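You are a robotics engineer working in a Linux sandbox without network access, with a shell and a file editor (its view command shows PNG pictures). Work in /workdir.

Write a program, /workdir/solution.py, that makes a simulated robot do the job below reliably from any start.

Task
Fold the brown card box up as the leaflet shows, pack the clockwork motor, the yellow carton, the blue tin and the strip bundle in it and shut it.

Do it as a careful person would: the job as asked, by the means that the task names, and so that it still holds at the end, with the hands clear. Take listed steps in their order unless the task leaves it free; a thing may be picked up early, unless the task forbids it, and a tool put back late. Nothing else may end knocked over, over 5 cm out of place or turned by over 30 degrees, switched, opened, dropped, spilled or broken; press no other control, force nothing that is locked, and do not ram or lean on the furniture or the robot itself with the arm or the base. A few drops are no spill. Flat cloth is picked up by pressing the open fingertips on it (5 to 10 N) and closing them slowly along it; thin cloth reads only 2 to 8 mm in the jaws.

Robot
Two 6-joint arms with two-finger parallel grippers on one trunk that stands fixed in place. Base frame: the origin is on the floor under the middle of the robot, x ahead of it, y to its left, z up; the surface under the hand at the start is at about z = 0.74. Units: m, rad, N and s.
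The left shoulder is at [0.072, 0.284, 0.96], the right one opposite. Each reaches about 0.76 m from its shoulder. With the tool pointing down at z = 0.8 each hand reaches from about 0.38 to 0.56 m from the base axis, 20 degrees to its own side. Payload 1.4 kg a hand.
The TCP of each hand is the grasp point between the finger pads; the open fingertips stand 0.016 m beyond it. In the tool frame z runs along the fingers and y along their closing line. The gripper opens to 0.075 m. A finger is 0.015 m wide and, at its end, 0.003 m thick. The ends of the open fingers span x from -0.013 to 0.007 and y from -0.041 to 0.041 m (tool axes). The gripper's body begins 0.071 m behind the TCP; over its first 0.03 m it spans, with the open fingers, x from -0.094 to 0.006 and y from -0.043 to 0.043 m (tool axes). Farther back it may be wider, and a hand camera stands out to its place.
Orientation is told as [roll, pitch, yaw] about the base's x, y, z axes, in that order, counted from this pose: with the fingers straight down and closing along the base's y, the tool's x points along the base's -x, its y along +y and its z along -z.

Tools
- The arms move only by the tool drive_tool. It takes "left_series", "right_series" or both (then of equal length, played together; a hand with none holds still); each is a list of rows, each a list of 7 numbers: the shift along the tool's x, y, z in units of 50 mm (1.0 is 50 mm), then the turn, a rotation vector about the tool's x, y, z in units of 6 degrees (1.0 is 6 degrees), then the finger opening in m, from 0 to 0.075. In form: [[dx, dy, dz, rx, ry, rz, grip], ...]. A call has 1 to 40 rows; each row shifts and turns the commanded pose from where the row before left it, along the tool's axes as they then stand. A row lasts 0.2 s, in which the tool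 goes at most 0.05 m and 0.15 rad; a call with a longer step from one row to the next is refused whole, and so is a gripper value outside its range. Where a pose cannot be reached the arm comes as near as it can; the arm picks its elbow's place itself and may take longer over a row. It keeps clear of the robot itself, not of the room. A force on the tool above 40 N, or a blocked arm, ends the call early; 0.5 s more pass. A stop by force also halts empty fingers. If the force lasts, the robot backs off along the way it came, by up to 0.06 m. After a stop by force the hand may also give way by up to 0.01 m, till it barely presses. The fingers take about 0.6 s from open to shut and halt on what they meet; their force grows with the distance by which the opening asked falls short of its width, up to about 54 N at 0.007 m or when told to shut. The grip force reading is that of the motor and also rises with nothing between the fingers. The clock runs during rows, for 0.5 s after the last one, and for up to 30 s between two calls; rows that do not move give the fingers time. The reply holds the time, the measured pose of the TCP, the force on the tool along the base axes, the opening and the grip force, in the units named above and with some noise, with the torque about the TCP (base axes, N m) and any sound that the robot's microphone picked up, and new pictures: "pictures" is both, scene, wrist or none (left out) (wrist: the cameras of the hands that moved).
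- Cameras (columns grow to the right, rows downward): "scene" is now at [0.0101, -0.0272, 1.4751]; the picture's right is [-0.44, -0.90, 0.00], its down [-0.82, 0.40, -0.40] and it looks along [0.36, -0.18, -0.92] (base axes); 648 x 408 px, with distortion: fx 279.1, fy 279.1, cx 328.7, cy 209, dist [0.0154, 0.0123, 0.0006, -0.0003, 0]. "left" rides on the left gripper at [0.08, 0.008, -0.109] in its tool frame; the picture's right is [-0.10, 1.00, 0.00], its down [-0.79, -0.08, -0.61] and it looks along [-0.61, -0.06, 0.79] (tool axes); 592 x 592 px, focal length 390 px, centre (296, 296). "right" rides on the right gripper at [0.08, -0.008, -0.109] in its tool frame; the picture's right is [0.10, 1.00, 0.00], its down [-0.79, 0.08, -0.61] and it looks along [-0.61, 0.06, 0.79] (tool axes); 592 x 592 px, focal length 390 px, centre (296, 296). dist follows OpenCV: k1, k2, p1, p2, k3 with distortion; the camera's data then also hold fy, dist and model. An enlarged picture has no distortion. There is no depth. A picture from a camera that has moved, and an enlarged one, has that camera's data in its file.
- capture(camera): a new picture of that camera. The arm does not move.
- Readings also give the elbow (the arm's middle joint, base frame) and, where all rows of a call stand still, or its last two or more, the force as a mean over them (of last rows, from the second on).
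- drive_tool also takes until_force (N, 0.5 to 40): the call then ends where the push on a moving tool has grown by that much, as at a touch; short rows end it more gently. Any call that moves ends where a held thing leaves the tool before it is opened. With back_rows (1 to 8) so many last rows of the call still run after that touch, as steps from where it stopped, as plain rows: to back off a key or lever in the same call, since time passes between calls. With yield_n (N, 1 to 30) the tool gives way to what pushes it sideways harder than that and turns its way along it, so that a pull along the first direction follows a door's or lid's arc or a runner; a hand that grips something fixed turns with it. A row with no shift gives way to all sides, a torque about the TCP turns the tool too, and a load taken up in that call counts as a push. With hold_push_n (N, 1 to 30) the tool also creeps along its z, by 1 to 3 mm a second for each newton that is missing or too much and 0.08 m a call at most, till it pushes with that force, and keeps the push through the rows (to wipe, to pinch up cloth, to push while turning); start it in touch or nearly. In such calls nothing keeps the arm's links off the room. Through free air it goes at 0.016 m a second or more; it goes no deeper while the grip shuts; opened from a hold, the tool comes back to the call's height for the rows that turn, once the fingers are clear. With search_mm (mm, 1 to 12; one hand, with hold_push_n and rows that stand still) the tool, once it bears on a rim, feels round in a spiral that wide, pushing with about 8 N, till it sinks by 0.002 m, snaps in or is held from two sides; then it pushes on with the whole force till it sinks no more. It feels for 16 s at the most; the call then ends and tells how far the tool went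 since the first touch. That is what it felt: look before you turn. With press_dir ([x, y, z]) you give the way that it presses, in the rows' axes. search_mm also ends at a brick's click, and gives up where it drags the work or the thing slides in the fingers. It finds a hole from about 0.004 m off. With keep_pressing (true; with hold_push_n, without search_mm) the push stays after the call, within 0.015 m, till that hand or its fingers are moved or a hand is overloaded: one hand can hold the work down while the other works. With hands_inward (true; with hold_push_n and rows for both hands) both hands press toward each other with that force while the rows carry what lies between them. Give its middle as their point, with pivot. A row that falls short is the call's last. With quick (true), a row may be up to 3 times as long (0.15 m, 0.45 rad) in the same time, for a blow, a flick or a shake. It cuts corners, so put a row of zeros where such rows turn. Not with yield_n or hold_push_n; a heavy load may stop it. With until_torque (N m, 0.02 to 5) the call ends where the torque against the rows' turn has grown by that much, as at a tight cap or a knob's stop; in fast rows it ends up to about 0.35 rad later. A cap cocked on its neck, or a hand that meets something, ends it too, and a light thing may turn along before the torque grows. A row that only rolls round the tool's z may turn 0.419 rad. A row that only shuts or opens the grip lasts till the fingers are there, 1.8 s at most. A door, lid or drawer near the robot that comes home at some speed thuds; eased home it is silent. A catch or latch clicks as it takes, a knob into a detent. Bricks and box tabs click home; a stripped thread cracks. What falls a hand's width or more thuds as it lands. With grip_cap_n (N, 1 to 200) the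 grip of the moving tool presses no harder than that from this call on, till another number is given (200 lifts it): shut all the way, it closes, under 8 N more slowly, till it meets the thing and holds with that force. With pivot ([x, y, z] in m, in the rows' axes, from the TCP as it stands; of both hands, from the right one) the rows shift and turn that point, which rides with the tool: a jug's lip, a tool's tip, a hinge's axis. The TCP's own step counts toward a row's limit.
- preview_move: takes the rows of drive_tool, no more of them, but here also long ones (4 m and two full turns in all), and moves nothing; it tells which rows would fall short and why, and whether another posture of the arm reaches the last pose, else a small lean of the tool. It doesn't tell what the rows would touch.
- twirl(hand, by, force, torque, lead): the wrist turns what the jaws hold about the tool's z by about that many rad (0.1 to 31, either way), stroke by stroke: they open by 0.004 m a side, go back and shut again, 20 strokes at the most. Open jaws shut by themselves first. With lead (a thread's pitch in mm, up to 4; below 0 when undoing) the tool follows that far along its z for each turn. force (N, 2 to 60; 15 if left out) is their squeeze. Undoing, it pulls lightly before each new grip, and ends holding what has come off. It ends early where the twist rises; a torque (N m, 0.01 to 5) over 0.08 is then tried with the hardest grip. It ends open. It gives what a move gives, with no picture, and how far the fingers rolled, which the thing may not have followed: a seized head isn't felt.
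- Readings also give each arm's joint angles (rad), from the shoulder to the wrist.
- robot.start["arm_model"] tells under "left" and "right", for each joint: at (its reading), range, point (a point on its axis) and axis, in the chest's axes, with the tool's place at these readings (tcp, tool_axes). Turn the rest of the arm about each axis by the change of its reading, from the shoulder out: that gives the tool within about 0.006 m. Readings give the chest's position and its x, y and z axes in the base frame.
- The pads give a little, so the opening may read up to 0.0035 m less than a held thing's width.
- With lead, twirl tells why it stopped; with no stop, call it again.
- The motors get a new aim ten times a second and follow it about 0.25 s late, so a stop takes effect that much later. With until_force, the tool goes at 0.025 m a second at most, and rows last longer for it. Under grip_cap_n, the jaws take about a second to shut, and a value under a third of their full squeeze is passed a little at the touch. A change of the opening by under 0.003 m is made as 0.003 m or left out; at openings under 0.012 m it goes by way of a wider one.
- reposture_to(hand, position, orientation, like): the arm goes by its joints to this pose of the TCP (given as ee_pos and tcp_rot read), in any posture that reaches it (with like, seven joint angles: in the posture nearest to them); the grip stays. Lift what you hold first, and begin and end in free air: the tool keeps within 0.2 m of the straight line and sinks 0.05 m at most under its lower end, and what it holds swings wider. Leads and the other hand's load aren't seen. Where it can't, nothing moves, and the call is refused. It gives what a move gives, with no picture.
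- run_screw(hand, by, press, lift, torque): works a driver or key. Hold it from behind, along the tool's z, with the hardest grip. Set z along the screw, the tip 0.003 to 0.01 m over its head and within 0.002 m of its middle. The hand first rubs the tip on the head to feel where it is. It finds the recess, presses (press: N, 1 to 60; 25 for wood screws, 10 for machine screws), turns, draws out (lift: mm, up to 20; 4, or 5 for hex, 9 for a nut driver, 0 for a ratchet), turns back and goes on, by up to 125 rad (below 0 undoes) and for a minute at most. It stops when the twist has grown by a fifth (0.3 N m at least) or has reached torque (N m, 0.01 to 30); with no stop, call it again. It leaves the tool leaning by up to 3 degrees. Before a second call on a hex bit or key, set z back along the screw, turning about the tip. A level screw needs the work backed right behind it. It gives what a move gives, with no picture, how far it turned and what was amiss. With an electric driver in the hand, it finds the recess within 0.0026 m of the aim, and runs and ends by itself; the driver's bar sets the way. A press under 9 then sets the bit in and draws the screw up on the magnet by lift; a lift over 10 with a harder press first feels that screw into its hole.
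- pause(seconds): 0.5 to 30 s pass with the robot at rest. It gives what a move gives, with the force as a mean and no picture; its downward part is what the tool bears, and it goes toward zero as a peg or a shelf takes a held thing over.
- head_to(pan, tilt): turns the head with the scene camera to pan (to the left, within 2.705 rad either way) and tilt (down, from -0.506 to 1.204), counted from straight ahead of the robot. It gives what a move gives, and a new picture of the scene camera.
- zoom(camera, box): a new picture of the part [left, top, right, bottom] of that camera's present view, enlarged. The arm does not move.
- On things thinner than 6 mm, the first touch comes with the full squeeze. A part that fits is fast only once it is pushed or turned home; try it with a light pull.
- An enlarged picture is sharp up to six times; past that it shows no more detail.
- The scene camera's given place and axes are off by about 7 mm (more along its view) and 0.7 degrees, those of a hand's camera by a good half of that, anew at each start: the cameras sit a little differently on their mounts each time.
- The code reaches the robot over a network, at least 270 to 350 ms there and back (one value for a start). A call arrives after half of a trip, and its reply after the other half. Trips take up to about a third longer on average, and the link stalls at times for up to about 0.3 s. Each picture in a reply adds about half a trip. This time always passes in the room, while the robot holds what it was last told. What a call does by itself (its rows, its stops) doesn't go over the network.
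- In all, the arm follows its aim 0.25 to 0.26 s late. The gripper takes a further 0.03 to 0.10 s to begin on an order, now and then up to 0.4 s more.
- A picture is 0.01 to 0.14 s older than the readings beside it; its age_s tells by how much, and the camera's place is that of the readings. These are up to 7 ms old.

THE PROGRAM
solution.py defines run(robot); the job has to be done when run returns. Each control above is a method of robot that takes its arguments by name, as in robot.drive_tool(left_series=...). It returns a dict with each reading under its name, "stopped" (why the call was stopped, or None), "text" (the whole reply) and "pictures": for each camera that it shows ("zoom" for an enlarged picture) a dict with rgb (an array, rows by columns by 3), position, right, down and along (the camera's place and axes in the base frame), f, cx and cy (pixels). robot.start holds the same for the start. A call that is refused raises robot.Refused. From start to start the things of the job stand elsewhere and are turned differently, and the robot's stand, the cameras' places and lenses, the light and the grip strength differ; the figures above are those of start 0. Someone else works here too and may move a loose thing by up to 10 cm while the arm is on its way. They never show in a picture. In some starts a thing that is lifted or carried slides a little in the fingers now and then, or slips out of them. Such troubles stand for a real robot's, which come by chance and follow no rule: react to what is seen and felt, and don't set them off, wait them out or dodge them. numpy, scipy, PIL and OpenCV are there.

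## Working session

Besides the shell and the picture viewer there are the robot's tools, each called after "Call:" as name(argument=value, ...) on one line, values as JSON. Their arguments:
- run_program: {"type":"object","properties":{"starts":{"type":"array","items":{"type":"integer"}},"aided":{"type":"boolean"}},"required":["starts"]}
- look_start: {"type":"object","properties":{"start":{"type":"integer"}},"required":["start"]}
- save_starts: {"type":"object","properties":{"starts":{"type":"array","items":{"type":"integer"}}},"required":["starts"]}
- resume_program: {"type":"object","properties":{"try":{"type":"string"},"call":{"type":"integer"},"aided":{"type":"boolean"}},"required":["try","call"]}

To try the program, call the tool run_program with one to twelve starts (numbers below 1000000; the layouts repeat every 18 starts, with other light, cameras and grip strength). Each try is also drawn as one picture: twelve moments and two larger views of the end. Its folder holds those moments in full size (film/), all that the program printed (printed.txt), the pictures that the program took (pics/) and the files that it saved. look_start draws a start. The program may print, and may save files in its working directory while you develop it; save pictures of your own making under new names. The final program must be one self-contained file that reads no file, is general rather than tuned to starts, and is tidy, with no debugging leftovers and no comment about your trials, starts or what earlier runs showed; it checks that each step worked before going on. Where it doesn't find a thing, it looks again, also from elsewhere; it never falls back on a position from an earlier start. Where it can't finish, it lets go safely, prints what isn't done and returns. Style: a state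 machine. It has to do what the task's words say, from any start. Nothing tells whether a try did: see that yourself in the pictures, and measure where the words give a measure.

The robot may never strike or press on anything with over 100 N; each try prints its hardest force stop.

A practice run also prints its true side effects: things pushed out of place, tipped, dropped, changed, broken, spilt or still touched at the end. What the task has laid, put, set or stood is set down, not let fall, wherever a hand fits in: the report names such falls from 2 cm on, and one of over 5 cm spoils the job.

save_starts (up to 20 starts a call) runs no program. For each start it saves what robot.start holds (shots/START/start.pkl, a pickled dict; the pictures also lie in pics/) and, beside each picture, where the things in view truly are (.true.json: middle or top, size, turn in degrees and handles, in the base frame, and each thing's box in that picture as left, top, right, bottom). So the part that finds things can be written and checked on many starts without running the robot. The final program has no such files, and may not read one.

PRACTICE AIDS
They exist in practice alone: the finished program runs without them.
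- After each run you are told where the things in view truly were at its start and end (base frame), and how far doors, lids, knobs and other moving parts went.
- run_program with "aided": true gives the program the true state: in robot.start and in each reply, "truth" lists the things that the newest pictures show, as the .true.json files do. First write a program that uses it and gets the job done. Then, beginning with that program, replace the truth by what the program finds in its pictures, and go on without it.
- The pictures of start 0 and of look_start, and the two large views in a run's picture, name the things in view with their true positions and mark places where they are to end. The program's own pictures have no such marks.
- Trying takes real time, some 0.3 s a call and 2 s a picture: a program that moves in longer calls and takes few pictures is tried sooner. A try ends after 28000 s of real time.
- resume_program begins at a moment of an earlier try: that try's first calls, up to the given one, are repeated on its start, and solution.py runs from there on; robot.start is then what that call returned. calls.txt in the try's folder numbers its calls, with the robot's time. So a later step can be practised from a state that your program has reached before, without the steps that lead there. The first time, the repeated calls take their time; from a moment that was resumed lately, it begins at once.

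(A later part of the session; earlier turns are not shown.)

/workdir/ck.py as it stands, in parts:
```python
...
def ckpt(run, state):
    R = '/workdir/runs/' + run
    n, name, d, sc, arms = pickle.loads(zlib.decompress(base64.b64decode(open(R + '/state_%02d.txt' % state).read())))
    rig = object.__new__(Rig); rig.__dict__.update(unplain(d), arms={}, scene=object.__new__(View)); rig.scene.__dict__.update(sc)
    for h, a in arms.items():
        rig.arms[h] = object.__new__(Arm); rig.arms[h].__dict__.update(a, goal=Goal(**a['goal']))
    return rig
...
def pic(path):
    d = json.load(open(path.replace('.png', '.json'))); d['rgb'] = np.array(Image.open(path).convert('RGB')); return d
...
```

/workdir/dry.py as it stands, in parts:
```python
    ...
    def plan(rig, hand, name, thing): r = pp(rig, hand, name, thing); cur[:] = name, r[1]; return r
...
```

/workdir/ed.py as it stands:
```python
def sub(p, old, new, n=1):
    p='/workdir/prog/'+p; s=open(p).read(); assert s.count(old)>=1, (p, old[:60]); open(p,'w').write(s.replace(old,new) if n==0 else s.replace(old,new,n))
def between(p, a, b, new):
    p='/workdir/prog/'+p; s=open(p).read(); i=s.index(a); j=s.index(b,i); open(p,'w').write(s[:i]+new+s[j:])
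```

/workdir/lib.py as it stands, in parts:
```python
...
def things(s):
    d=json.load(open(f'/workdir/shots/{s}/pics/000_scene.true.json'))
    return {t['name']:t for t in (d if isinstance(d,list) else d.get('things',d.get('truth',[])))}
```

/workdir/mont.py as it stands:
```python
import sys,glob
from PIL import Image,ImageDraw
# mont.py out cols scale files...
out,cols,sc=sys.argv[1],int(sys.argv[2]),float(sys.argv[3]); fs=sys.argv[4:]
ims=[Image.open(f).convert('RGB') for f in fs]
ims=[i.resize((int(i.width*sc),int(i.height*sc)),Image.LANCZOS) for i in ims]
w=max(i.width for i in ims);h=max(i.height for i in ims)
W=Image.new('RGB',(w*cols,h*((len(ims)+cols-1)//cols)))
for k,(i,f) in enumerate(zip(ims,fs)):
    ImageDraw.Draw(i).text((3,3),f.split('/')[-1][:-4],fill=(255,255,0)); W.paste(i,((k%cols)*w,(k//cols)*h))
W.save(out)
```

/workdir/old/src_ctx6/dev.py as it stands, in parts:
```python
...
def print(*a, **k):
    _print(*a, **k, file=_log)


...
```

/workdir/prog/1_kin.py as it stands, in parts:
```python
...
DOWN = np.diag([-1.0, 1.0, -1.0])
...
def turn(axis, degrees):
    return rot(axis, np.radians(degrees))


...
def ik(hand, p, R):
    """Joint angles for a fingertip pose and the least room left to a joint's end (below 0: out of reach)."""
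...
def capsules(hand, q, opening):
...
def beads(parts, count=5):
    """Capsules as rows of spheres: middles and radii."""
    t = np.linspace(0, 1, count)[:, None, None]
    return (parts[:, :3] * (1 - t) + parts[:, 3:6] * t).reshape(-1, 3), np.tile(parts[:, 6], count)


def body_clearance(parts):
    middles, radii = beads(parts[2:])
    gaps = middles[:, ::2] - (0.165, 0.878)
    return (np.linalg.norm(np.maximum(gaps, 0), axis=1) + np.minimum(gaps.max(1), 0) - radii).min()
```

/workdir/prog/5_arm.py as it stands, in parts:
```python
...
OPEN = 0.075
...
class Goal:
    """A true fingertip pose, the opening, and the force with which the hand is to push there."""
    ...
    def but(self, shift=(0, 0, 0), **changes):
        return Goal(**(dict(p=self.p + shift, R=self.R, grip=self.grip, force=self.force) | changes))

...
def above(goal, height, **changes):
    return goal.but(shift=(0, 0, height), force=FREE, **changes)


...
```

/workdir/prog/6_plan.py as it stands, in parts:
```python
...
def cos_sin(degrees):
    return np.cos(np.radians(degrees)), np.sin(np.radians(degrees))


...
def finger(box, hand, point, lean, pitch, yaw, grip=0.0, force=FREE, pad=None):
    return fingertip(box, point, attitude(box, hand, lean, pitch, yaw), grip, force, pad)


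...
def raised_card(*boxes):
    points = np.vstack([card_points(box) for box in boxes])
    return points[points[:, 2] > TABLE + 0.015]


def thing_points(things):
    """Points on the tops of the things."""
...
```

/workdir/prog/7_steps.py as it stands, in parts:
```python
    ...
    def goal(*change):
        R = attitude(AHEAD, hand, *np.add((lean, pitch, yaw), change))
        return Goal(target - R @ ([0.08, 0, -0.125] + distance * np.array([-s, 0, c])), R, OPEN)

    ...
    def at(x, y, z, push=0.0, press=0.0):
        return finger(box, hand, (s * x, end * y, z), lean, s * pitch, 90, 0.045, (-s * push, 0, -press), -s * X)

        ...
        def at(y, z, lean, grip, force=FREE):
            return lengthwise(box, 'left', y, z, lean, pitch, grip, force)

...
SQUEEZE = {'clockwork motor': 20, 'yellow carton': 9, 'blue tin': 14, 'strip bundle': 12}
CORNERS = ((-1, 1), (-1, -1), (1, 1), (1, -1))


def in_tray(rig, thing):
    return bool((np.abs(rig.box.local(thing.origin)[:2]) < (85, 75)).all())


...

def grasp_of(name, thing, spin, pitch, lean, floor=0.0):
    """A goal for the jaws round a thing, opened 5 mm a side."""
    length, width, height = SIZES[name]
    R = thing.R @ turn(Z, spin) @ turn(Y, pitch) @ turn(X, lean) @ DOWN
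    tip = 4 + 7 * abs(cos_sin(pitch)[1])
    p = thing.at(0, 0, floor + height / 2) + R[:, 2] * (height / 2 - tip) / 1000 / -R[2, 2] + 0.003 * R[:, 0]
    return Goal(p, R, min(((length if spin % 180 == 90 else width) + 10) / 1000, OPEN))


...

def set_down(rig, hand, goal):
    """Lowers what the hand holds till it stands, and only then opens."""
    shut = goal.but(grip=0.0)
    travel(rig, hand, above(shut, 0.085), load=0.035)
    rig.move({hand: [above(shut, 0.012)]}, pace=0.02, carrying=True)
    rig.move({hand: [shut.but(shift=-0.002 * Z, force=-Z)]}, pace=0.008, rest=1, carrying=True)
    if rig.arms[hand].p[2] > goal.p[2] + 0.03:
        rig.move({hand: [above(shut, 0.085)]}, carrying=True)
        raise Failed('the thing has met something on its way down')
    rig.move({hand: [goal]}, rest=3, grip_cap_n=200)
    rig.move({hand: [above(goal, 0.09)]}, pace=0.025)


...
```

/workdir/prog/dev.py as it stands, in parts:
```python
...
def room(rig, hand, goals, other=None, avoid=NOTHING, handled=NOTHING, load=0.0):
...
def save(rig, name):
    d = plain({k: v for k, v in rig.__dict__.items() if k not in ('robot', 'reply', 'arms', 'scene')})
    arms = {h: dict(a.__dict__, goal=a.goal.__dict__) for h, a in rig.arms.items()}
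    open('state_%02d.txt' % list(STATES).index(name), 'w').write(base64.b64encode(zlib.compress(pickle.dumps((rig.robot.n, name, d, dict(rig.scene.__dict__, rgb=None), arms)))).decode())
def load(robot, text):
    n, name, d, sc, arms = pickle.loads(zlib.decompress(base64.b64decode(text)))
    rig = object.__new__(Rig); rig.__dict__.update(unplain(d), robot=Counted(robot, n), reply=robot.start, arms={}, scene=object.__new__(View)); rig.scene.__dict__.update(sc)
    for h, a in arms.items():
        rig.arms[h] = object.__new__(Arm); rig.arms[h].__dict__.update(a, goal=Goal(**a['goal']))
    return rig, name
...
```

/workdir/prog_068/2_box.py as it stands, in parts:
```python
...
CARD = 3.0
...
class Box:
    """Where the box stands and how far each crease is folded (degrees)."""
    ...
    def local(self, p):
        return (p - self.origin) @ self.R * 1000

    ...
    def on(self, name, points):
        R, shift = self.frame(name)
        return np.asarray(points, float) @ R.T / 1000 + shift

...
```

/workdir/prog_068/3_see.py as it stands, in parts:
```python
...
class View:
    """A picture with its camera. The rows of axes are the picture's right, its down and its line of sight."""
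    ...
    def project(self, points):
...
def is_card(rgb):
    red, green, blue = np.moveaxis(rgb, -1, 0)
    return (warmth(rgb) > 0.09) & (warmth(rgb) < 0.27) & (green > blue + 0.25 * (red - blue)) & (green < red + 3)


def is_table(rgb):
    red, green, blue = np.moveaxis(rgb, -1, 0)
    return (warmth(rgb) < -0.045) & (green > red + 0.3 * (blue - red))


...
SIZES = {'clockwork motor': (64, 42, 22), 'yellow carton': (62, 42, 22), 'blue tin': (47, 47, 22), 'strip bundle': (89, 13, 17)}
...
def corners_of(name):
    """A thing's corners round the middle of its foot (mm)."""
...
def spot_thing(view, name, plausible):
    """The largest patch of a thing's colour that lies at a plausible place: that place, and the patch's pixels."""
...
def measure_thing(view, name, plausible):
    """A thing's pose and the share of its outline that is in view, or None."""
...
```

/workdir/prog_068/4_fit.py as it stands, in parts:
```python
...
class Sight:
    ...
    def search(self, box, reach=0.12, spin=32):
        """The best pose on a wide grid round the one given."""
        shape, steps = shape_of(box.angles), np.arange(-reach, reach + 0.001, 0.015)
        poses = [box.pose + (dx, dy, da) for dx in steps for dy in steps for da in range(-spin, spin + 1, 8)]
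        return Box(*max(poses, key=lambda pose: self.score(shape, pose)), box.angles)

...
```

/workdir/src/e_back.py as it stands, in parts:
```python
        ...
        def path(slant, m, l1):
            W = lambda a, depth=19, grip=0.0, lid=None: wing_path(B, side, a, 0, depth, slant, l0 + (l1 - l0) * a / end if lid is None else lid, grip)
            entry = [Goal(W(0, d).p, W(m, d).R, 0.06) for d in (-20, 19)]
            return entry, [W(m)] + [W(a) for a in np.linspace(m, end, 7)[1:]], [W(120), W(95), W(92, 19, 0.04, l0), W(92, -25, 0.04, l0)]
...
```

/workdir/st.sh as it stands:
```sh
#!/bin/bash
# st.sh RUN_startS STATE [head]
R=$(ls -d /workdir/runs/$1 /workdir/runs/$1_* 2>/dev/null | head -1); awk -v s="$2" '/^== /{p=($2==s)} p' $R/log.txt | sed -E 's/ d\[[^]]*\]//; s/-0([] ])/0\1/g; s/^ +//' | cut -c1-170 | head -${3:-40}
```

View /workdir/pics/a.png

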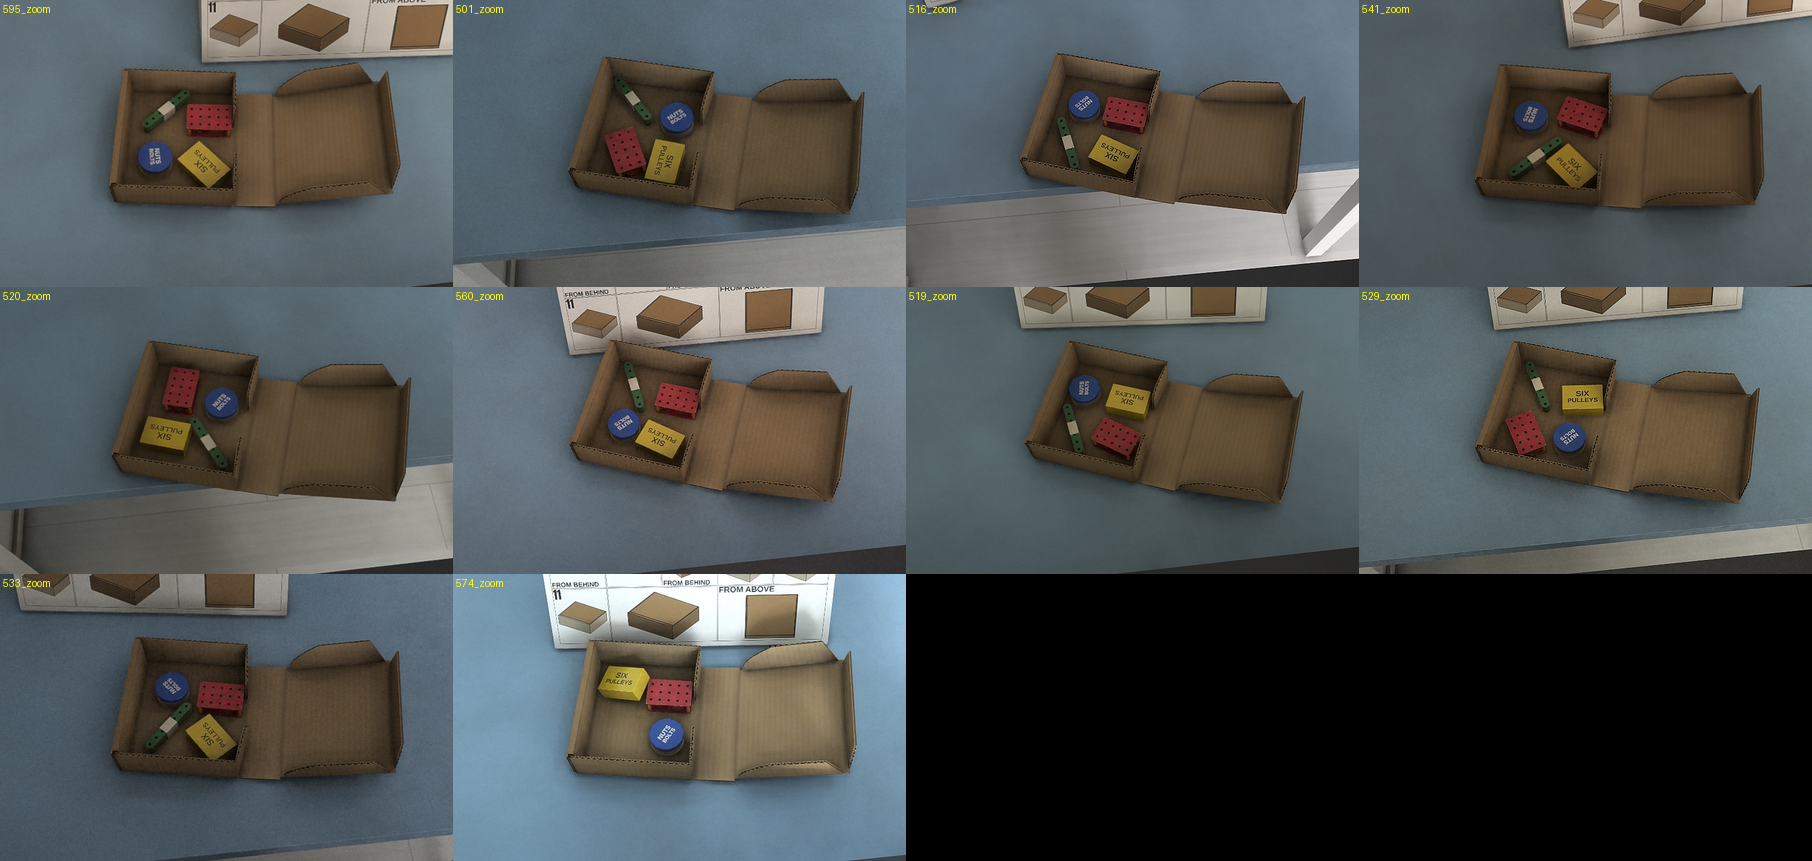

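```bash
cd /workdir && sed -n '186,264p' prog/3_see.py; grep -hE '^ +!?pack ' runs/073_start*/log.txt | python3 -c "
import sys,re
for l in sys.stdin:
    m=re.search(r'pack (\w+) \[\s*([-\d.]+)\s+([-\d.]+)\s+([-\d.]+)\] \(\[([-\d.]+), ([-\d.]+)',l)
    if m: print('%s%d,%d'%(m[1][0],float(m[2])-1000*float(m[5]),float(m[3])-1000*float(m[6])),end=' ')
"; echo; grep -E 'pack ' runs/073_start26/log.txt | head -4 | cut -c1-120;  grep -E 'pack ' runs/073_start28/log.txt | head -4 | cut -c1-120
```

```text
            best = (score[i, j], Box(*grid[i + 20, j + 52, :2], yaw))
    return best[1]


# ---------------------------------------------------------------- the things to pack

SIZES = {'clockwork motor': (64, 42, 22), 'yellow carton': (62, 42, 22), 'blue tin': (47, 47, 22), 'strip bundle': (89, 13, 17)}


def colour_of(name, rgb):
    red, green, blue = np.moveaxis(rgb / (rgb.sum(-1, keepdims=True) + 10), -1, 0)
    return {'clockwork motor': (red > 0.42) & (green < 0.275),
            'yellow carton': (blue < 0.175) & (green > 0.33),
            'blue tin': (blue > 0.415) & (red < 0.235) & (green < 0.31),
            'strip bundle': (green > red + 0.07) & (green > blue + 0.05)}[name]


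def corners_of(name):
    """A thing's corners round the middle of its foot (mm)."""
    length, width, height = SIZES[name]
    if length == width:
        rim = [(length / 2 * np.cos(a), length / 2 * np.sin(a)) for a in np.arange(16) * np.pi / 8]
    else:
        rim = mirrored([(length / 2, -width / 2), (length / 2, width / 2)])
    return np.array([(x, y, z) for x, y in rim for z in (0, height)])


def silhouette(view, points, corner, shape):
    mask = np.zeros(shape, np.uint8)
    pixels = np.clip(np.round((view.project(points) - corner - 0.5) * 16), -1e5, 1e5).astype(np.int32)
    return cv2.fillConvexPoly(mask, cv2.convexHull(pixels), 1, shift=4)


def spot_thing(view, name, plausible):
    """The largest patch of a thing's colour that lies at a plausible place: that place, and the patch's pixels."""
    scale = view.focal[0] / (view.position[2] - TABLE) / 1000
    mask = colour_of(name, cv2.GaussianBlur(view.rgb, (0, 0), 0.6 + 0.4 * scale)).astype(np.uint8)
    mask = cv2.morphologyEx(mask, cv2.MORPH_OPEN, np.ones((2 + int(1.5 * scale),) * 2, np.uint8))
    labels, count = ndimage.label(cv2.dilate(mask, np.ones((int(36 * scale) + 1,) * 2, np.uint8)))
    labels *= mask
    areas = np.bincount(labels.ravel(), minlength=count + 1)[1:]
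    for label in np.argsort(-areas)[:5]:
        pixels = np.argwhere(labels == label + 1)[:, ::-1]
        ray = view.ray(pixels.mean(0) + 0.5)
        distance = (TABLE + SIZES[name][2] / 1500 - view.position[2]) / min(ray[2], -0.05)
        place = view.position + distance * ray
        if areas[label] * (1000 * distance / view.focal[0]) ** 2 > 0.1 * np.prod(SIZES[name][:2]) and plausible(place):
            return place, pixels
    return None


def measure_thing(view, name, plausible):
    """A thing's pose and the share of its outline that is in view, or None."""
    found = spot_thing(view, name, plausible)
    if found is None:
        return None
    place, pixels = found
    margin = int(0.05 * view.focal[0] / np.linalg.norm(place - view.position)) + 4
    low, high = np.maximum(pixels.min(0) - margin, 0), pixels.max(0) + margin
    rgb = view.rgb[low[1]:high[1], low[0]:high[0]]
    patch = cv2.fillConvexPoly(np.zeros(rgb.shape[:2], np.uint8), cv2.convexHull((pixels - low).astype(np.int32)), 1)
    fill = np.where(patch, 1.0, -1.0 * (is_table(rgb) | is_card(rgb)))
    corners = corners_of(name)

    def cover(pose):
        return silhouette(view, Box(*pose).on('base', corners), low, patch.shape)

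    def score(pose):
        return float((cover(pose) * fill).sum())

    pose = max((np.r_[place[:2], yaw] for yaw in range(0, 180, 12)), key=score)
    for step in (6, 3, 1.5, 0.7):
        ways = np.diag([0.001, 0.001, 1.0]) * step
        while (better := max([pose, *(pose + ways), *(pose - ways)], key=score)) is not pose:
            pose = better
    whole = cv2.contourArea(cv2.convexHull(view.project(Box(*pose).on('base', corners)).astype(np.float32)))
    return Box(*pose), float((cover(pose) * patch).sum()) / whole


r0,2 l4,0 l5,3 r-2,0 r-14,-15 r-8,2 l-9,1 l-5,4 r-11,5 r4,2 l4,1 l-15,10 l8,3 r7,2 r-21,-3 r7,4 l7,3 l8,4 r6,4 r-3,5 l-1,-4 l0,-2 r-1,1 r-8,-14 r-2,3 l-1,2 l1,4 r-2,2 r-4,3 r-3,3 l-4,4 l-4,5 r-2,4 r3,4 l-3,4 l-2,3 r3,7 r-7,-3 r-8,-2 l-3,-2 l-3,0 r-9,-1 r-16,-21 r2,1 l-5,-1 l-4,3 r1,-1 r-11,-4 l8,-10 l11,-3 r-1,8 r-11,-4 r1,12 r-9,-3 r2,13 r-10,-4 r2,13 r-10,-3 r2,13 r-10,-3 
== 18 pack the clockwork motor call 422 t973
   pack right [ 421. -524.   76.] ([0.425, -0.527, 0.751], 76.0) (0, 0, 0) -31 40 270 room 40 14 0.4s
  !FAIL pack the clockwork motor the jaws did not get the clockwork motor
   pack right [ 369. -469.   77.] ([0.372, -0.472, 0.751], 77.0) (0, 0, 0) -31 40 270 room 12 14 0.4s
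== 18 pack the clockwork motor call 390 t912
   pack right [ 594. -451.   60.] ([0.601, -0.448, 0.751], 62.0) (180, 0, 8) 39 36 75 room 38 19 0.3s
  !FAIL pack the clockwork motor the jaws did not get the clockwork motor
   pack right [ 531. -490.   60.] ([0.539, -0.488, 0.751], 62.0) (270, -32, 0) 40 -30 30 room 11 8 0.8s
```

```bash
cd /workdir && ls runs/073_start34/pics/*_{left,right}.png | tail -14 | xargs -n1 basename | tr '\n' ' '; python3 mont.py pics/a.png 4 0.7 runs/073_start21/pics/500_right.png runs/073_start21/pics/502_right.png $(ls runs/073_start34/pics/*_left.png | tail -2 | head -1) $(ls runs/073_start34/pics/*_right.png | tail -1)
```

```text
040_right.png 524_right.png 542_left.png 560_left.png 578_right.png 580_right.png 589_right.png 591_right.png 600_right.png 602_right.png 611_right.png 613_right.png 622_right.png 624_right.png 
```

View /workdir/pics/a.png

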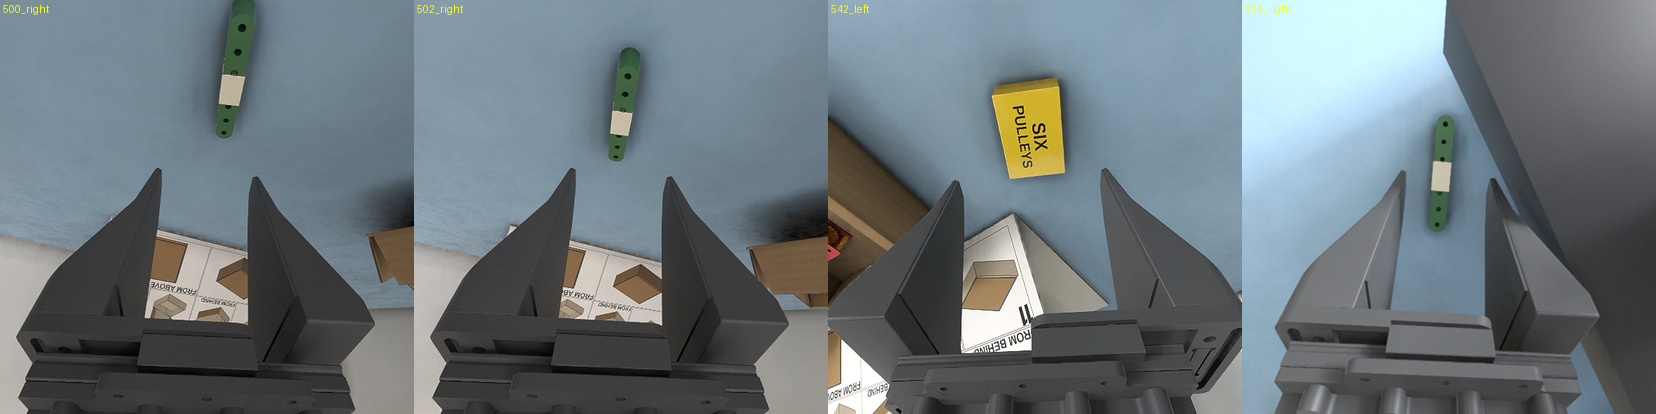

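```bash
cd /workdir && cat > /tmp/q2.py <<'E'
import sys; sys.path.insert(0,'/workdir')
from ck import *
import glob
outs=[]
for s in (18,20,21,22,24,25,26,27,28,33,34):
    run='073_start%d'%s; rig=ckpt(run,21)
    fs=sorted(glob.glob('/workdir/runs/%s/pics/*_left.png'%run)+glob.glob('/workdir/runs/%s/pics/*_right.png'%run))
    f=fs[-1]; hand='left' if 'left' in f else 'right'
    v=View(pic(f),rig.gain[hand]); name='strip bundle'
    r=spot_thing(v,name,lambda p:True); m=measure_thing(v,name,lambda p:True)
    im=np.clip(v.rgb,0,255).astype(np.uint8).copy(); im[r[1][::3,1],r[1][::3,0]]=(255,0,255)
    cv2.polylines(im,[cv2.convexHull(v.project(m[0].on('base',corners_of(name))).astype(np.int32))],True,(255,255,0),1)
    c=int(r[1][:,0].mean()); outs.append(im[0:360,max(c-70,0):max(c-70,0)+140]); print(s,round(m[1],2),end='; ')
Image.fromarray(np.hstack(outs)).save('/workdir/pics/a.png')
E
python3 /tmp/q2.py
```

```text
18 0.75; 20 0.75; 21 0.74; 22 0.78; 24 0.83; 25 0.79; 26 0.75; 27 0.9; 28 0.87; 33 0.89; 34 0.96; 
```

View /workdir/pics/a.png

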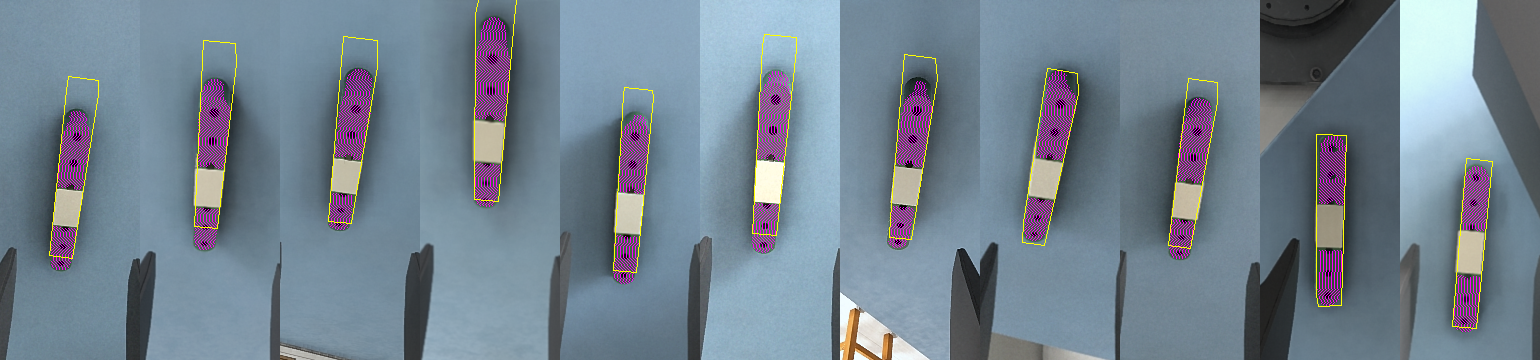

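```bash
cd /workdir && cat ed.py && python3 - <<'E'
from ed import *
sub('prog/3_see.py', "np.where(patch, 1.0, -1.0 * (is_table(rgb) | is_card(rgb)))", "np.where(patch, 1.0, np.where(is_table(rgb) | is_card(rgb), -1.0, -0.3))")
sub('prog/3_see.py', "ways = np.diag([0.001, 0.001, 1.0]) * step\n", "ways = np.diag([0.001, 0.001, 1.0]) @ turn(Z, -pose[2]) * step\n")
E
python3 /tmp/q2.py; python3 - <<'E'
import json
for s in range(18):
    T={}
    for cam in ('left','right','scene'):
        T|={t['name']:t for t in json.load(open(f'/workdir/shots/{s}/pics/000_{cam}.true.json'))['things']}
    print(s,' '.join('%s(%d,%d,%d)'%(n.split()[1][0],T[n]['centre'][0]*1000,T[n]['centre'][1]*1000,T[n]['yaw']%180) for n in ('clockwork motor','yellow carton','blue tin','strip bundle') if n in T))
E
```

```text
def sub(p, old, new, n=1):
    p='/workdir/prog/'+p; s=open(p).read(); assert s.count(old)>=1, (p, old[:60]); open(p,'w').write(s.replace(old,new) if n==0 else s.replace(old,new,n))
def between(p, a, b, new):
    p='/workdir/prog/'+p; s=open(p).read(); i=s.index(a); j=s.index(b,i); open(p,'w').write(s[:i]+new+s[j:])
18 0.75; 20 0.75; 21 0.74; 22 0.78; 24 0.83; 25 0.79; 26 0.75; 27 0.9; 28 0.87; 33 0.89; 34 0.96; 0 m(271,-538,14) c(513,89,65) t(270,194,128) b(391,-526,58)
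1 m(620,-383,81) c(379,463,79) t(398,375,35) b(500,-328,108)
2 m(658,-474,61) c(690,99,80) t(521,272,71) b(493,-555,139)
3 m(515,-587,120) c(685,217,146) t(379,229,30) b(406,-441,29)
4 m(403,-293,142) c(389,336,94) t(531,376,1) b(586,-311,165)
5 c(293,322,83) t(360,245,101) b(418,-434,124)
6 m(495,-612,144) c(306,210,127) t(434,238,32) b(256,-485,65)
7 m(606,-429,19) c(670,315,37) t(461,289,97) b(522,-508,36)
8 m(425,-527,76) c(348,237,164) t(436,315,154) b(287,-477,47)
9 m(542,-395,79) c(356,219,70) t(267,185,165) b(323,-539,106)
10 m(601,-448,62) c(556,203,27) t(401,221,126) b(484,-512,67)
11 m(604,-539,133) c(350,217,175) b(471,-432,170)
12 m(651,-410,166) c(348,287,140) t(572,221,120) b(583,-527,160)
13 m(274,-438,150) c(433,264,9) t(311,328,4)
14 m(660,-449,59) c(641,140,89) t(492,210,78) b(483,-524,1)
15 m(454,-298,84) c(294,391,88) t(412,488,62) b(297,-243,117)
16 m(311,-465,162) c(507,234,146) t(284,291,38) b(198,-368,57)
17 m(417,-520,10) c(272,186,138) t(462,231,107) b(245,-503,33)Traceback (most recent call last):
  File "<stdin>", line 2, in <module>
  File "/workdir/ed.py", line 2, in sub
    p='/workdir/prog/'+p; s=open(p).read(); assert s.count(old)>=1, (p, old[:60]); open(p,'w').write(s.replace(old,new) if n==0 else s.replace(old,new,n))
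                            ~~~~^^^
FileNotFoundError: [Errno 2] No such file or directory: '/workdir/prog/prog/3_see.py'
```

View /workdir/pics/a.png

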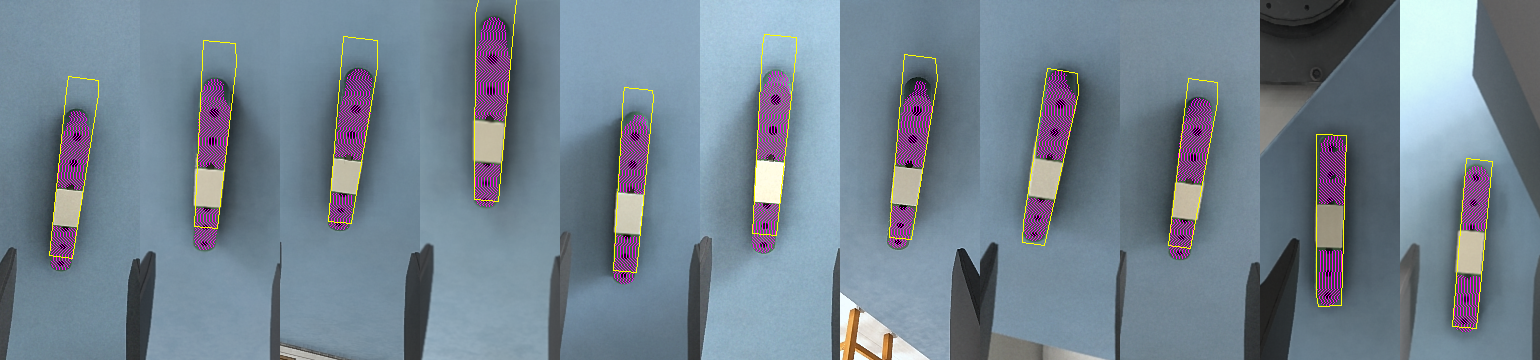

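```bash
cd /workdir && python3 - <<'E'
from ed import *
sub('3_see.py', "np.where(patch, 1.0, -1.0 * (is_table(rgb) | is_card(rgb)))", "np.where(patch, 1.0, np.where(is_table(rgb) | is_card(rgb), -1.0, -0.3))")
sub('3_see.py', "ways = np.diag([0.001, 0.001, 1.0]) * step\n", "ways = np.diag([0.001, 0.001, 1.0]) @ turn(Z, -pose[2]) * step\n")
E
python3 /tmp/q2.py
```

```text
18 0.92; 20 1.0; 21 0.9; 22 0.91; 24 0.96; 25 0.96; 26 0.89; 27 0.91; 28 1.01; 33 0.89; 34 0.98; 
```

View /workdir/pics/a.png

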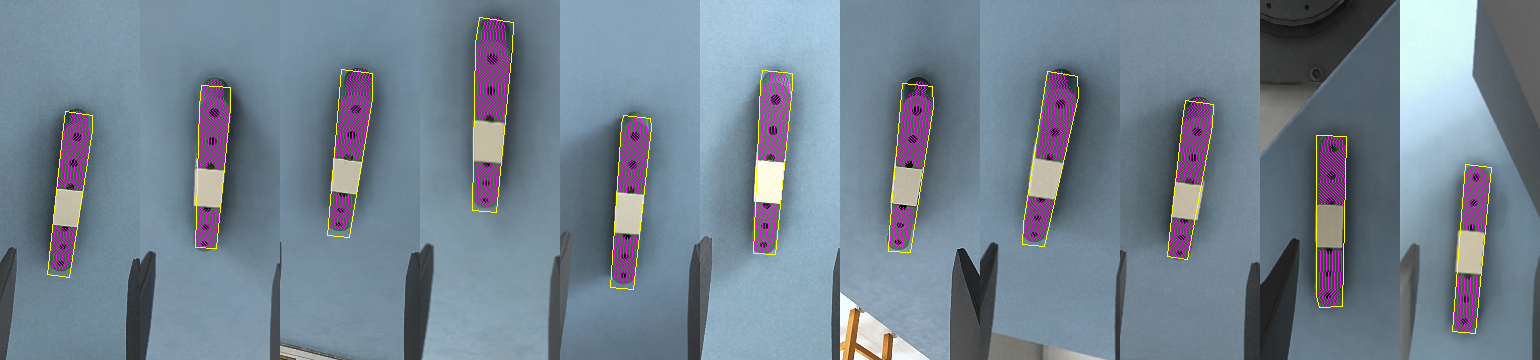

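```bash
cd /workdir && python3 - <<'E'
from ed import *
between('1_kin.py', "def body_clearance", "\n\n# ----" if False else "return (np.linalg.norm(np.maximum(gaps", '''def body_clearance(parts):
    """The room between an arm and the robot's body: its plate, and the columns that the arms stand on."""
    middles, radii = beads(parts[2:])
    gaps = middles[:, ::2] - (0.17, 0.882)
    plate = np.linalg.norm(np.maximum(gaps, 0), axis=1) + np.minimum(gaps.max(1), 0)
    column = np.linalg.norm([middles[:, 0] - 0.06, np.abs(middles[:, 1]) - 0.3, np.maximum(middles[:, 2] - 0.96, 0)], axis=0) - 0.055
    ''')
sub('1_kin.py', "return (np.linalg.norm(np.maximum(gaps, 0), axis=1) + np.minimum(gaps.max(1), 0) - radii).min()", "return (np.minimum(plate, column) - radii).min()")
between('7_steps.py', "def grasp_of(", "def set_down(", '''def grasp_of(name, thing, spin, pitch, lean, along, floor=0.0):
    """A goal for the jaws round a thing, opened 5 mm a side."""
    length, width, height = SIZES[name]
    R = thing.R @ turn(Z, spin) @ turn(Y, pitch) @ turn(X, lean) @ DOWN
    tip = 4 + 7 * abs(cos_sin(pitch)[1]) + 0.3 * max(abs(lean) - 8, 0)
    p = thing.at(along, 0, floor + height / 2) + R[:, 2] * (height / 2 - tip) / 1000 / -R[2, 2] + 0.003 * R[:, 0]
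    return Goal(p, R, min(((length if spin % 180 == 90 else width) + 10) / 1000, OPEN))


def widened(goal):
    return goal.but(grip=min(goal.grip + 0.022, OPEN))


def places_in_tray(rig, name):
    """Poses for a thing in the free quarters of the tray, clear of where wings and flap come down, with the room to spare (m)."""
    taken = {tuple(np.sign(rig.box.local(thing.origin)[:2] - MIDDLE)) for other, thing in rig.things.items() if other != name and in_tray(rig, thing)}
    for corner in [corner for corner in CORNERS if corner not in taken]:
        for yaw in range(0, 360, 10):
            size = np.ptp(corners_of(name) @ turn(Z, yaw).T, axis=0)[:2]
            if (size < QUARTER + 2).all():
                x, y = corner * np.minimum(size / 2 + 9, QUARTER / 2) + MIDDLE
                yield Box(*rig.box.at(x, y, 0)[:2], rig.box.pose[2] + yaw), (QUARTER - size).min() / 1000


def holds_of(name):
    """Ways to hold a thing: spin, pitch, lean and place along it, each with what it costs in sureness."""
    length, width, _ = SIZES[name]
    shifts = (0, length / 2 - 22, 22 - length / 2)
    grips = [(spin, 0, 0) for spin in range(0, 360, 30)] if length == width else [(spin, k, 3e-4 * abs(k)) for spin in (0, 180) for k in shifts]
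    grips += [(spin, 0, 0.006) for spin in (90, 270) if width < length < 66]
    return {(spin, pitch, lean, along): cost + 1e-4 * abs(pitch) + 4e-4 * abs(lean)
            for spin, along, cost in grips for pitch in range(-48, 49, 8) for lean in (0, 8, -8, 16, -16)}


def plan_packing(rig, hand, name, thing):
    """A way to hold the thing and a place for it in the tray, such that the arm has room at both."""
    avoid = np.vstack([raised_card(rig.box), thing_points({other: pose for other, pose in rig.things.items() if other != name})])

    def space(goal, enough):
        least = room(rig, hand, [goal, above(goal, 0.08)], avoid=avoid)
        return min(least, enough) - enough + 2 * min(least, 0)

    def merit_in_tray(hold, place, spare):
        return space(grasp_of(name, place, *hold, CARD), 0.007) + 0.5 * min(spare - 0.016, 0)

    merits = {hold: space(widened(grasp_of(name, thing, *hold)), 0.012) - cost for hold, cost in holds_of(name).items()}
    places, best = list(places_in_tray(rig, name)), (-np.inf,)
    for hold in sorted(merits, key=merits.get, reverse=True)[:24]:
        if merits[hold] > best[0] + 0.001:
            merit, place = max(((merit_in_tray(hold, *place), place[0]) for place in places), key=lambda pair: pair[0])
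            best = max(best, (merits[hold] + merit, hold, place), key=lambda plan: plan[0])
    return best[1:]


''')
sub('7_steps.py', "CORNERS = ((-1, 1), (-1, -1), (1, 1), (1, -1))\n", "CORNERS = ((-1, 1), (-1, -1), (1, 1), (1, -1))\nMIDDLE, QUARTER = np.array([0, 4]), np.array([83, 72])\n")
E
cat > /tmp/q3.py <<'E'
import sys,time; sys.path.insert(0,'/workdir')
from ck import *
from multiprocessing import Pool
rig=ckpt('073_start34',18)
def one(k):
    r=np.random.default_rng(k); name=list(SIZES)[k%4]; yaw=r.uniform(0,180)
    half=np.abs(corners_of(name)@turn(Z,yaw).T).max(0)[0]/1000
    th=Box(0.15+half+r.uniform(0.005,0.05),r.choice([-1,-1,1])*r.uniform(0.2,0.42),yaw); hand='left' if th.origin[1]>0 else 'right'
    rig.things={name:th}; t=time.process_time(); hold,place=plan_packing(rig,hand,name,th); av=raised_card(rig.box)
    m=[room(rig,hand,[g,above(g,.08)],avoid=av)*1000 for g in (widened(grasp_of(name,th,*hold)),grasp_of(name,place,*hold,CARD))]
    return '%s(%d,%d,%d) %s %s %d room %.0f %.0f %.1fs'%(name.split()[1],*(th.pose*[1000,1000,1]),hold,rig.box.local(place.origin)[:2].round(),place.pose[2]-rig.box.pose[2],*m,time.process_time()-t)
for r in Pool(2).imap(one,range(28)): print(r)
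E
python3 /tmp/q3.py
```

```text
motor(199,-203,114) (0, -32, 16, -10.0) [ 41. -26.] 180 room -1 3 0.9s
carton(219,-408,92) (0, 0, 16, 0) [ 40. -26.] 180 room 8 21 1.2s
tin(191,-220,47) (300, 40, 16, 0) [ 32. -28.] 180 room -2 1 1.2s
bundle(210,-328,15) (0, 32, 0, 0) [41. 40.] 140 room 7 4 0.7s
motor(213,217,169) (180, 32, 0, 0) [-41. -32.] 220 room 18 4 2.8s
carton(228,-262,144) (180, 24, 0, 0) [ 42. -32.] 330 room 14 12 1.5s
tin(193,282,96) (270, 32, 8, 0) [ 32. -28.] 190 room 2 2 2.0s
bundle(218,-249,112) (180, 24, 0, 0) [-42.  40.] 140 room 16 8 0.9s
motor(233,-373,58) (0, 8, 8, 0) [ 41. -26.] 180 room 20 16 1.1s
carton(204,-371,156) (180, 40, 0, 0) [ 40. -26.] 180 room 11 1 1.3s
tin(187,232,172) (180, 48, -8, 0) [-33. -28.] 90 room 2 0 1.6s
bundle(220,-206,23) (0, 24, 0, 0) [-42.  40.] 320 room 0 8 0.5s
motor(235,-239,45) (0, 16, 0, -10.0) [41. 34.] 180 room 1 6 1.2s
carton(230,-257,155) (180, 32, 8, 0) [40. 34.] 180 room 14 0 2.0s
tin(194,-389,149) (210, 40, 0, 0) [ 32. -28.] 150 room 15 1 1.4s
bundle(222,-209,124) (180, 24, 0, 0) [-42.  40.] 140 room 9 8 0.9s
motor(201,276,102) (270, 32, 16, 0) [-41. -32.] 150 room 12 8 1.5s
carton(199,-280,152) (180, 32, 0, -9.0) [ 40. -26.] 180 room 11 2 1.2s
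tin(210,218,71) (300, 32, 0, 0) [-32. -28.] 110 room 14 3 1.5s
bundle(213,-213,75) (0, 0, 8, 0) [41. 40.] 220 room 12 13 0.9s
motor(212,314,50) (0, 24, 0, 10.0) [ 30. -32.] 90 room 2 6 2.1s
carton(219,-219,140) (180, 40, 8, 0) [42. 39.] 170 room 10 2 1.2s
tin(187,343,65) (300, 48, 8, 0) [-32.  36.] 110 room -2 1 1.8s
bundle(214,-225,124) (180, 24, -8, 0) [-42.  40.] 140 room 15 8 1.0s
motor(207,311,59) (270, 24, -16, 0) [-41.  34.] 0 room 5 6 1.6s
carton(192,-280,28) (0, 24, 16, 9.0) [ 42. -31.] 170 room -2 5 0.9s
tin(189,-356,88) (270, 40, 0, 0) [ 32. -28.] 90 room 9 1 1.1s
bundle(200,271,125) (180, 24, -8, -22.5) [-41. -32.] 220 room 10 10 0.8s
```

```bash
cd /workdir && cat > /tmp/q4.py <<'E'
import sys,time; sys.path.insert(0,'/workdir')
from ck import *
rig=ckpt('073_start27',22); box=Box(0.511,0.223,167); print(rig.wall)
for p in ((0,-102,90),(2,-89,97),(0,-102,12),(13,-82,56),(6,-80,55),(13,-99,3)):
    g=finger(box,'left',p,45,22,0); q,play=ik('left',g.p,g.R); C=capsules('left',q,0)
    print(p,round(play,2),[(i,round(1000*(max(c[1],c[4])+c[6]))) for i,c in enumerate(C[:7])], (C[2,:6]*1000).round(), (C[3,:6]*1000).round())
E
python3 /tmp/q4.py; ./st.sh 073_start27 22 400 | grep -E 'look|arrange|leant|blocked|l\[.*e\[[-0-9]+ [12][0-9] ' | cut -c1-130; grep -l 'leant' runs/07*/log.txt; grep -n "def table_extent" -A22 prog/3_see.py
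```

```text
0.4840000000000012
(0, -102, 90) -0.19 [(0, 425), (1, 470), (2, 490), (3, 502), (4, 502), (5, 463), (6, 426)] [ 356.  380. 1067.  558.  453. 1032.] [ 573.  443. 1057.  575.  453. 1030.]
(2, -89, 97) -0.01 [(0, 418), (1, 463), (2, 479), (3, 491), (4, 490), (5, 452), (6, 415)] [ 357.  374. 1097.  556.  442. 1041.] [ 571.  432. 1065.  574.  442. 1039.]
(0, -102, 12) -0.01 [(0, 426), (1, 471), (2, 491), (3, 504), (4, 503), (5, 464), (6, 427)] [ 372.  384. 1038.  561.  454.  957.] [578. 445. 979. 580. 455. 953.]
(13, -82, 56) 0.25 [(0, 415), (1, 460), (2, 474), (3, 486), (4, 485), (5, 448), (6, 411)] [ 364.  375. 1110.  542.  437. 1003.] [ 559.  427. 1024.  561.  437.  998.]
(6, -80, 55) 0.24 [(0, 413), (1, 458), (2, 470), (3, 482), (4, 481), (5, 444), (6, 407)] [ 366.  372. 1104.  548.  433. 1002.] [ 564.  423. 1023.  567.  433.  997.]
(13, -99, 3) 0.26 [(0, 426), (1, 471), (2, 491), (3, 504), (4, 504), (5, 464), (6, 427)] [ 376.  388. 1065.  548.  454.  950.] [566. 445. 970. 567. 455. 944.]
look 467 [432.  63. 160.] BW4 LID10 m0 | 2 0 0 LID11
choose arrange [-8, 0] 15 0.1s
choose arrange [12] 21 0.0s
. 478 l[-2 -56 88]e[4 5 -1]F[0 0 1] r[-4 8 119]e[-4 10 16]F[1 -6 -7] | -1 -35 4 
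look 493 [452. 109. 163.] BW42 LID21 m0 | 3 1 0 LID21
choose arrange [12, 0] 33 0.0s
choose arrange [12] 34 0.0s
. 504 l[-4 -57 88]e[1 7 -1]F[0 0 1] r[-4 10 115]e[-4 11 11]F[0 -5 -7] | -2 -29 1 
look 519 [471. 152. 162.] BW48 LID17 m0 | 3 -1 0 BW44 LID21
choose arrange [12, 0] 33 0.0s
choose arrange [12] 34 0.0s
look 536 [486. 179. 162.] BW52 LID12 m0 | 2 0 -1 BW44 LID21
choose arrange [32, 0] 9 0.1s
choose arrange [22] 27 0.0s
. 538 l[21 -91 26]e[26 11 12]F[-3 0 -2] | 2 0 -1 
. 547 l[0 -59 97]e[21 10 7]F[-4 1 -2] r[-7 9 115]e[-7 10 10]F[0 -4 -5] | -3 -31 4 FL97
. 548 l[-1 -60 90]e[21 10 13]F[-4 1 -3] r[-8 4 116]e[-8 11 24]F[-1 -6 -9] | -5 -37 4 FL103
. 549 l[-2 -66 83]e[19 10 13]F[-4 1 -3] r[-12 -8 116]e[-12 2 36]F[-1 -5 -10] | -7 -48 4 FL110
look 562 [511. 223. 167.] BW48 LID16 m0 | 2 1 0 BW44 LID21
!choose arrange:rplay@7 [12, 25] -23 0.1s
choose arrange [22] 8 0.0s
~ 563 l[2 -89 97]e[3 11 6]F[3 -1 1] | 2 1 0 
. 564 l[13 -82 56]e[17 20 42]F[-2 0 -7] | 2 1 0 
. 566 l[6 -80 55]e[28 26 53]F[0 1 -20] | 2 1 0 
# the left forearm leant on something, up to 6 N
look 578 [511. 223. 167.] BW40 LID28 m0 | 3 1 0 BW44 LID22
runs/073_start21/log.txt
runs/073_start27/log.txt
159:def table_extent(view, cell=0.002):
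160-    """The table's near edge (x) and its left end (y). An edge that the robot's own plate hides counts as lying under it."""
161-    grid = table_grid(cell, y_range=(-0.9, 0.9))
162-    blue = cv2.morphologyEx(is_table(view.sample(view.project(grid))).astype(np.uint8), cv2.MORPH_OPEN, np.ones((7, 7), np.uint8))
163-    labels, _ = ndimage.label(blue)
164-    seen = (np.bincount(labels.ravel()) > 1500)[labels] & (labels > 0)
165-    middle = seen[:, np.abs(grid[0, :, 1] + 0.05) < 0.35]
166-    first = np.percentile(grid[middle.argmax(0)[middle.any(0)], 0, 0], 20)
167-    return (1.028 * first if first > 0.207 else 0.15), np.percentile(grid[seen][:, 1], 99.9)
168-
169-
170-def find_leaflet(view, hidden, cell=0.005):
171-    """The middle of the leaflet's foot and its yaw: table before it and on both flanks, paper beyond it."""
172-    grid = table_grid(cell, (0.3, 1.0), (-0.8, 0.7))
173-    pixels = view.project(grid)
174-    rgb = view.sample(pixels)
175-    covered = cv2.remap(hidden.astype(np.uint8), *np.moveaxis(pixels, -1, 0).astype(np.float32), cv2.INTER_NEAREST) > 0
176-    evidence = np.where(is_table(rgb), 1, np.where(is_card(rgb) | covered, 0, -1)).astype(np.float32)
177-    offsets = np.stack(np.meshgrid(np.arange(-20, 21), np.arange(-52, 53), indexing='ij'), -1) * cell
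178-    best = (-np.inf, None)
179-    for yaw in np.arange(-18, 18.1, 1.5):
180-        beyond, along = np.moveaxis(offsets @ turn(Z, yaw)[:2, :2], -1, 0)
181-        flank = (np.abs(along) > LEAFLET + 0.015) & (np.abs(along) < LEAFLET + 0.06) & (beyond > 0)
```

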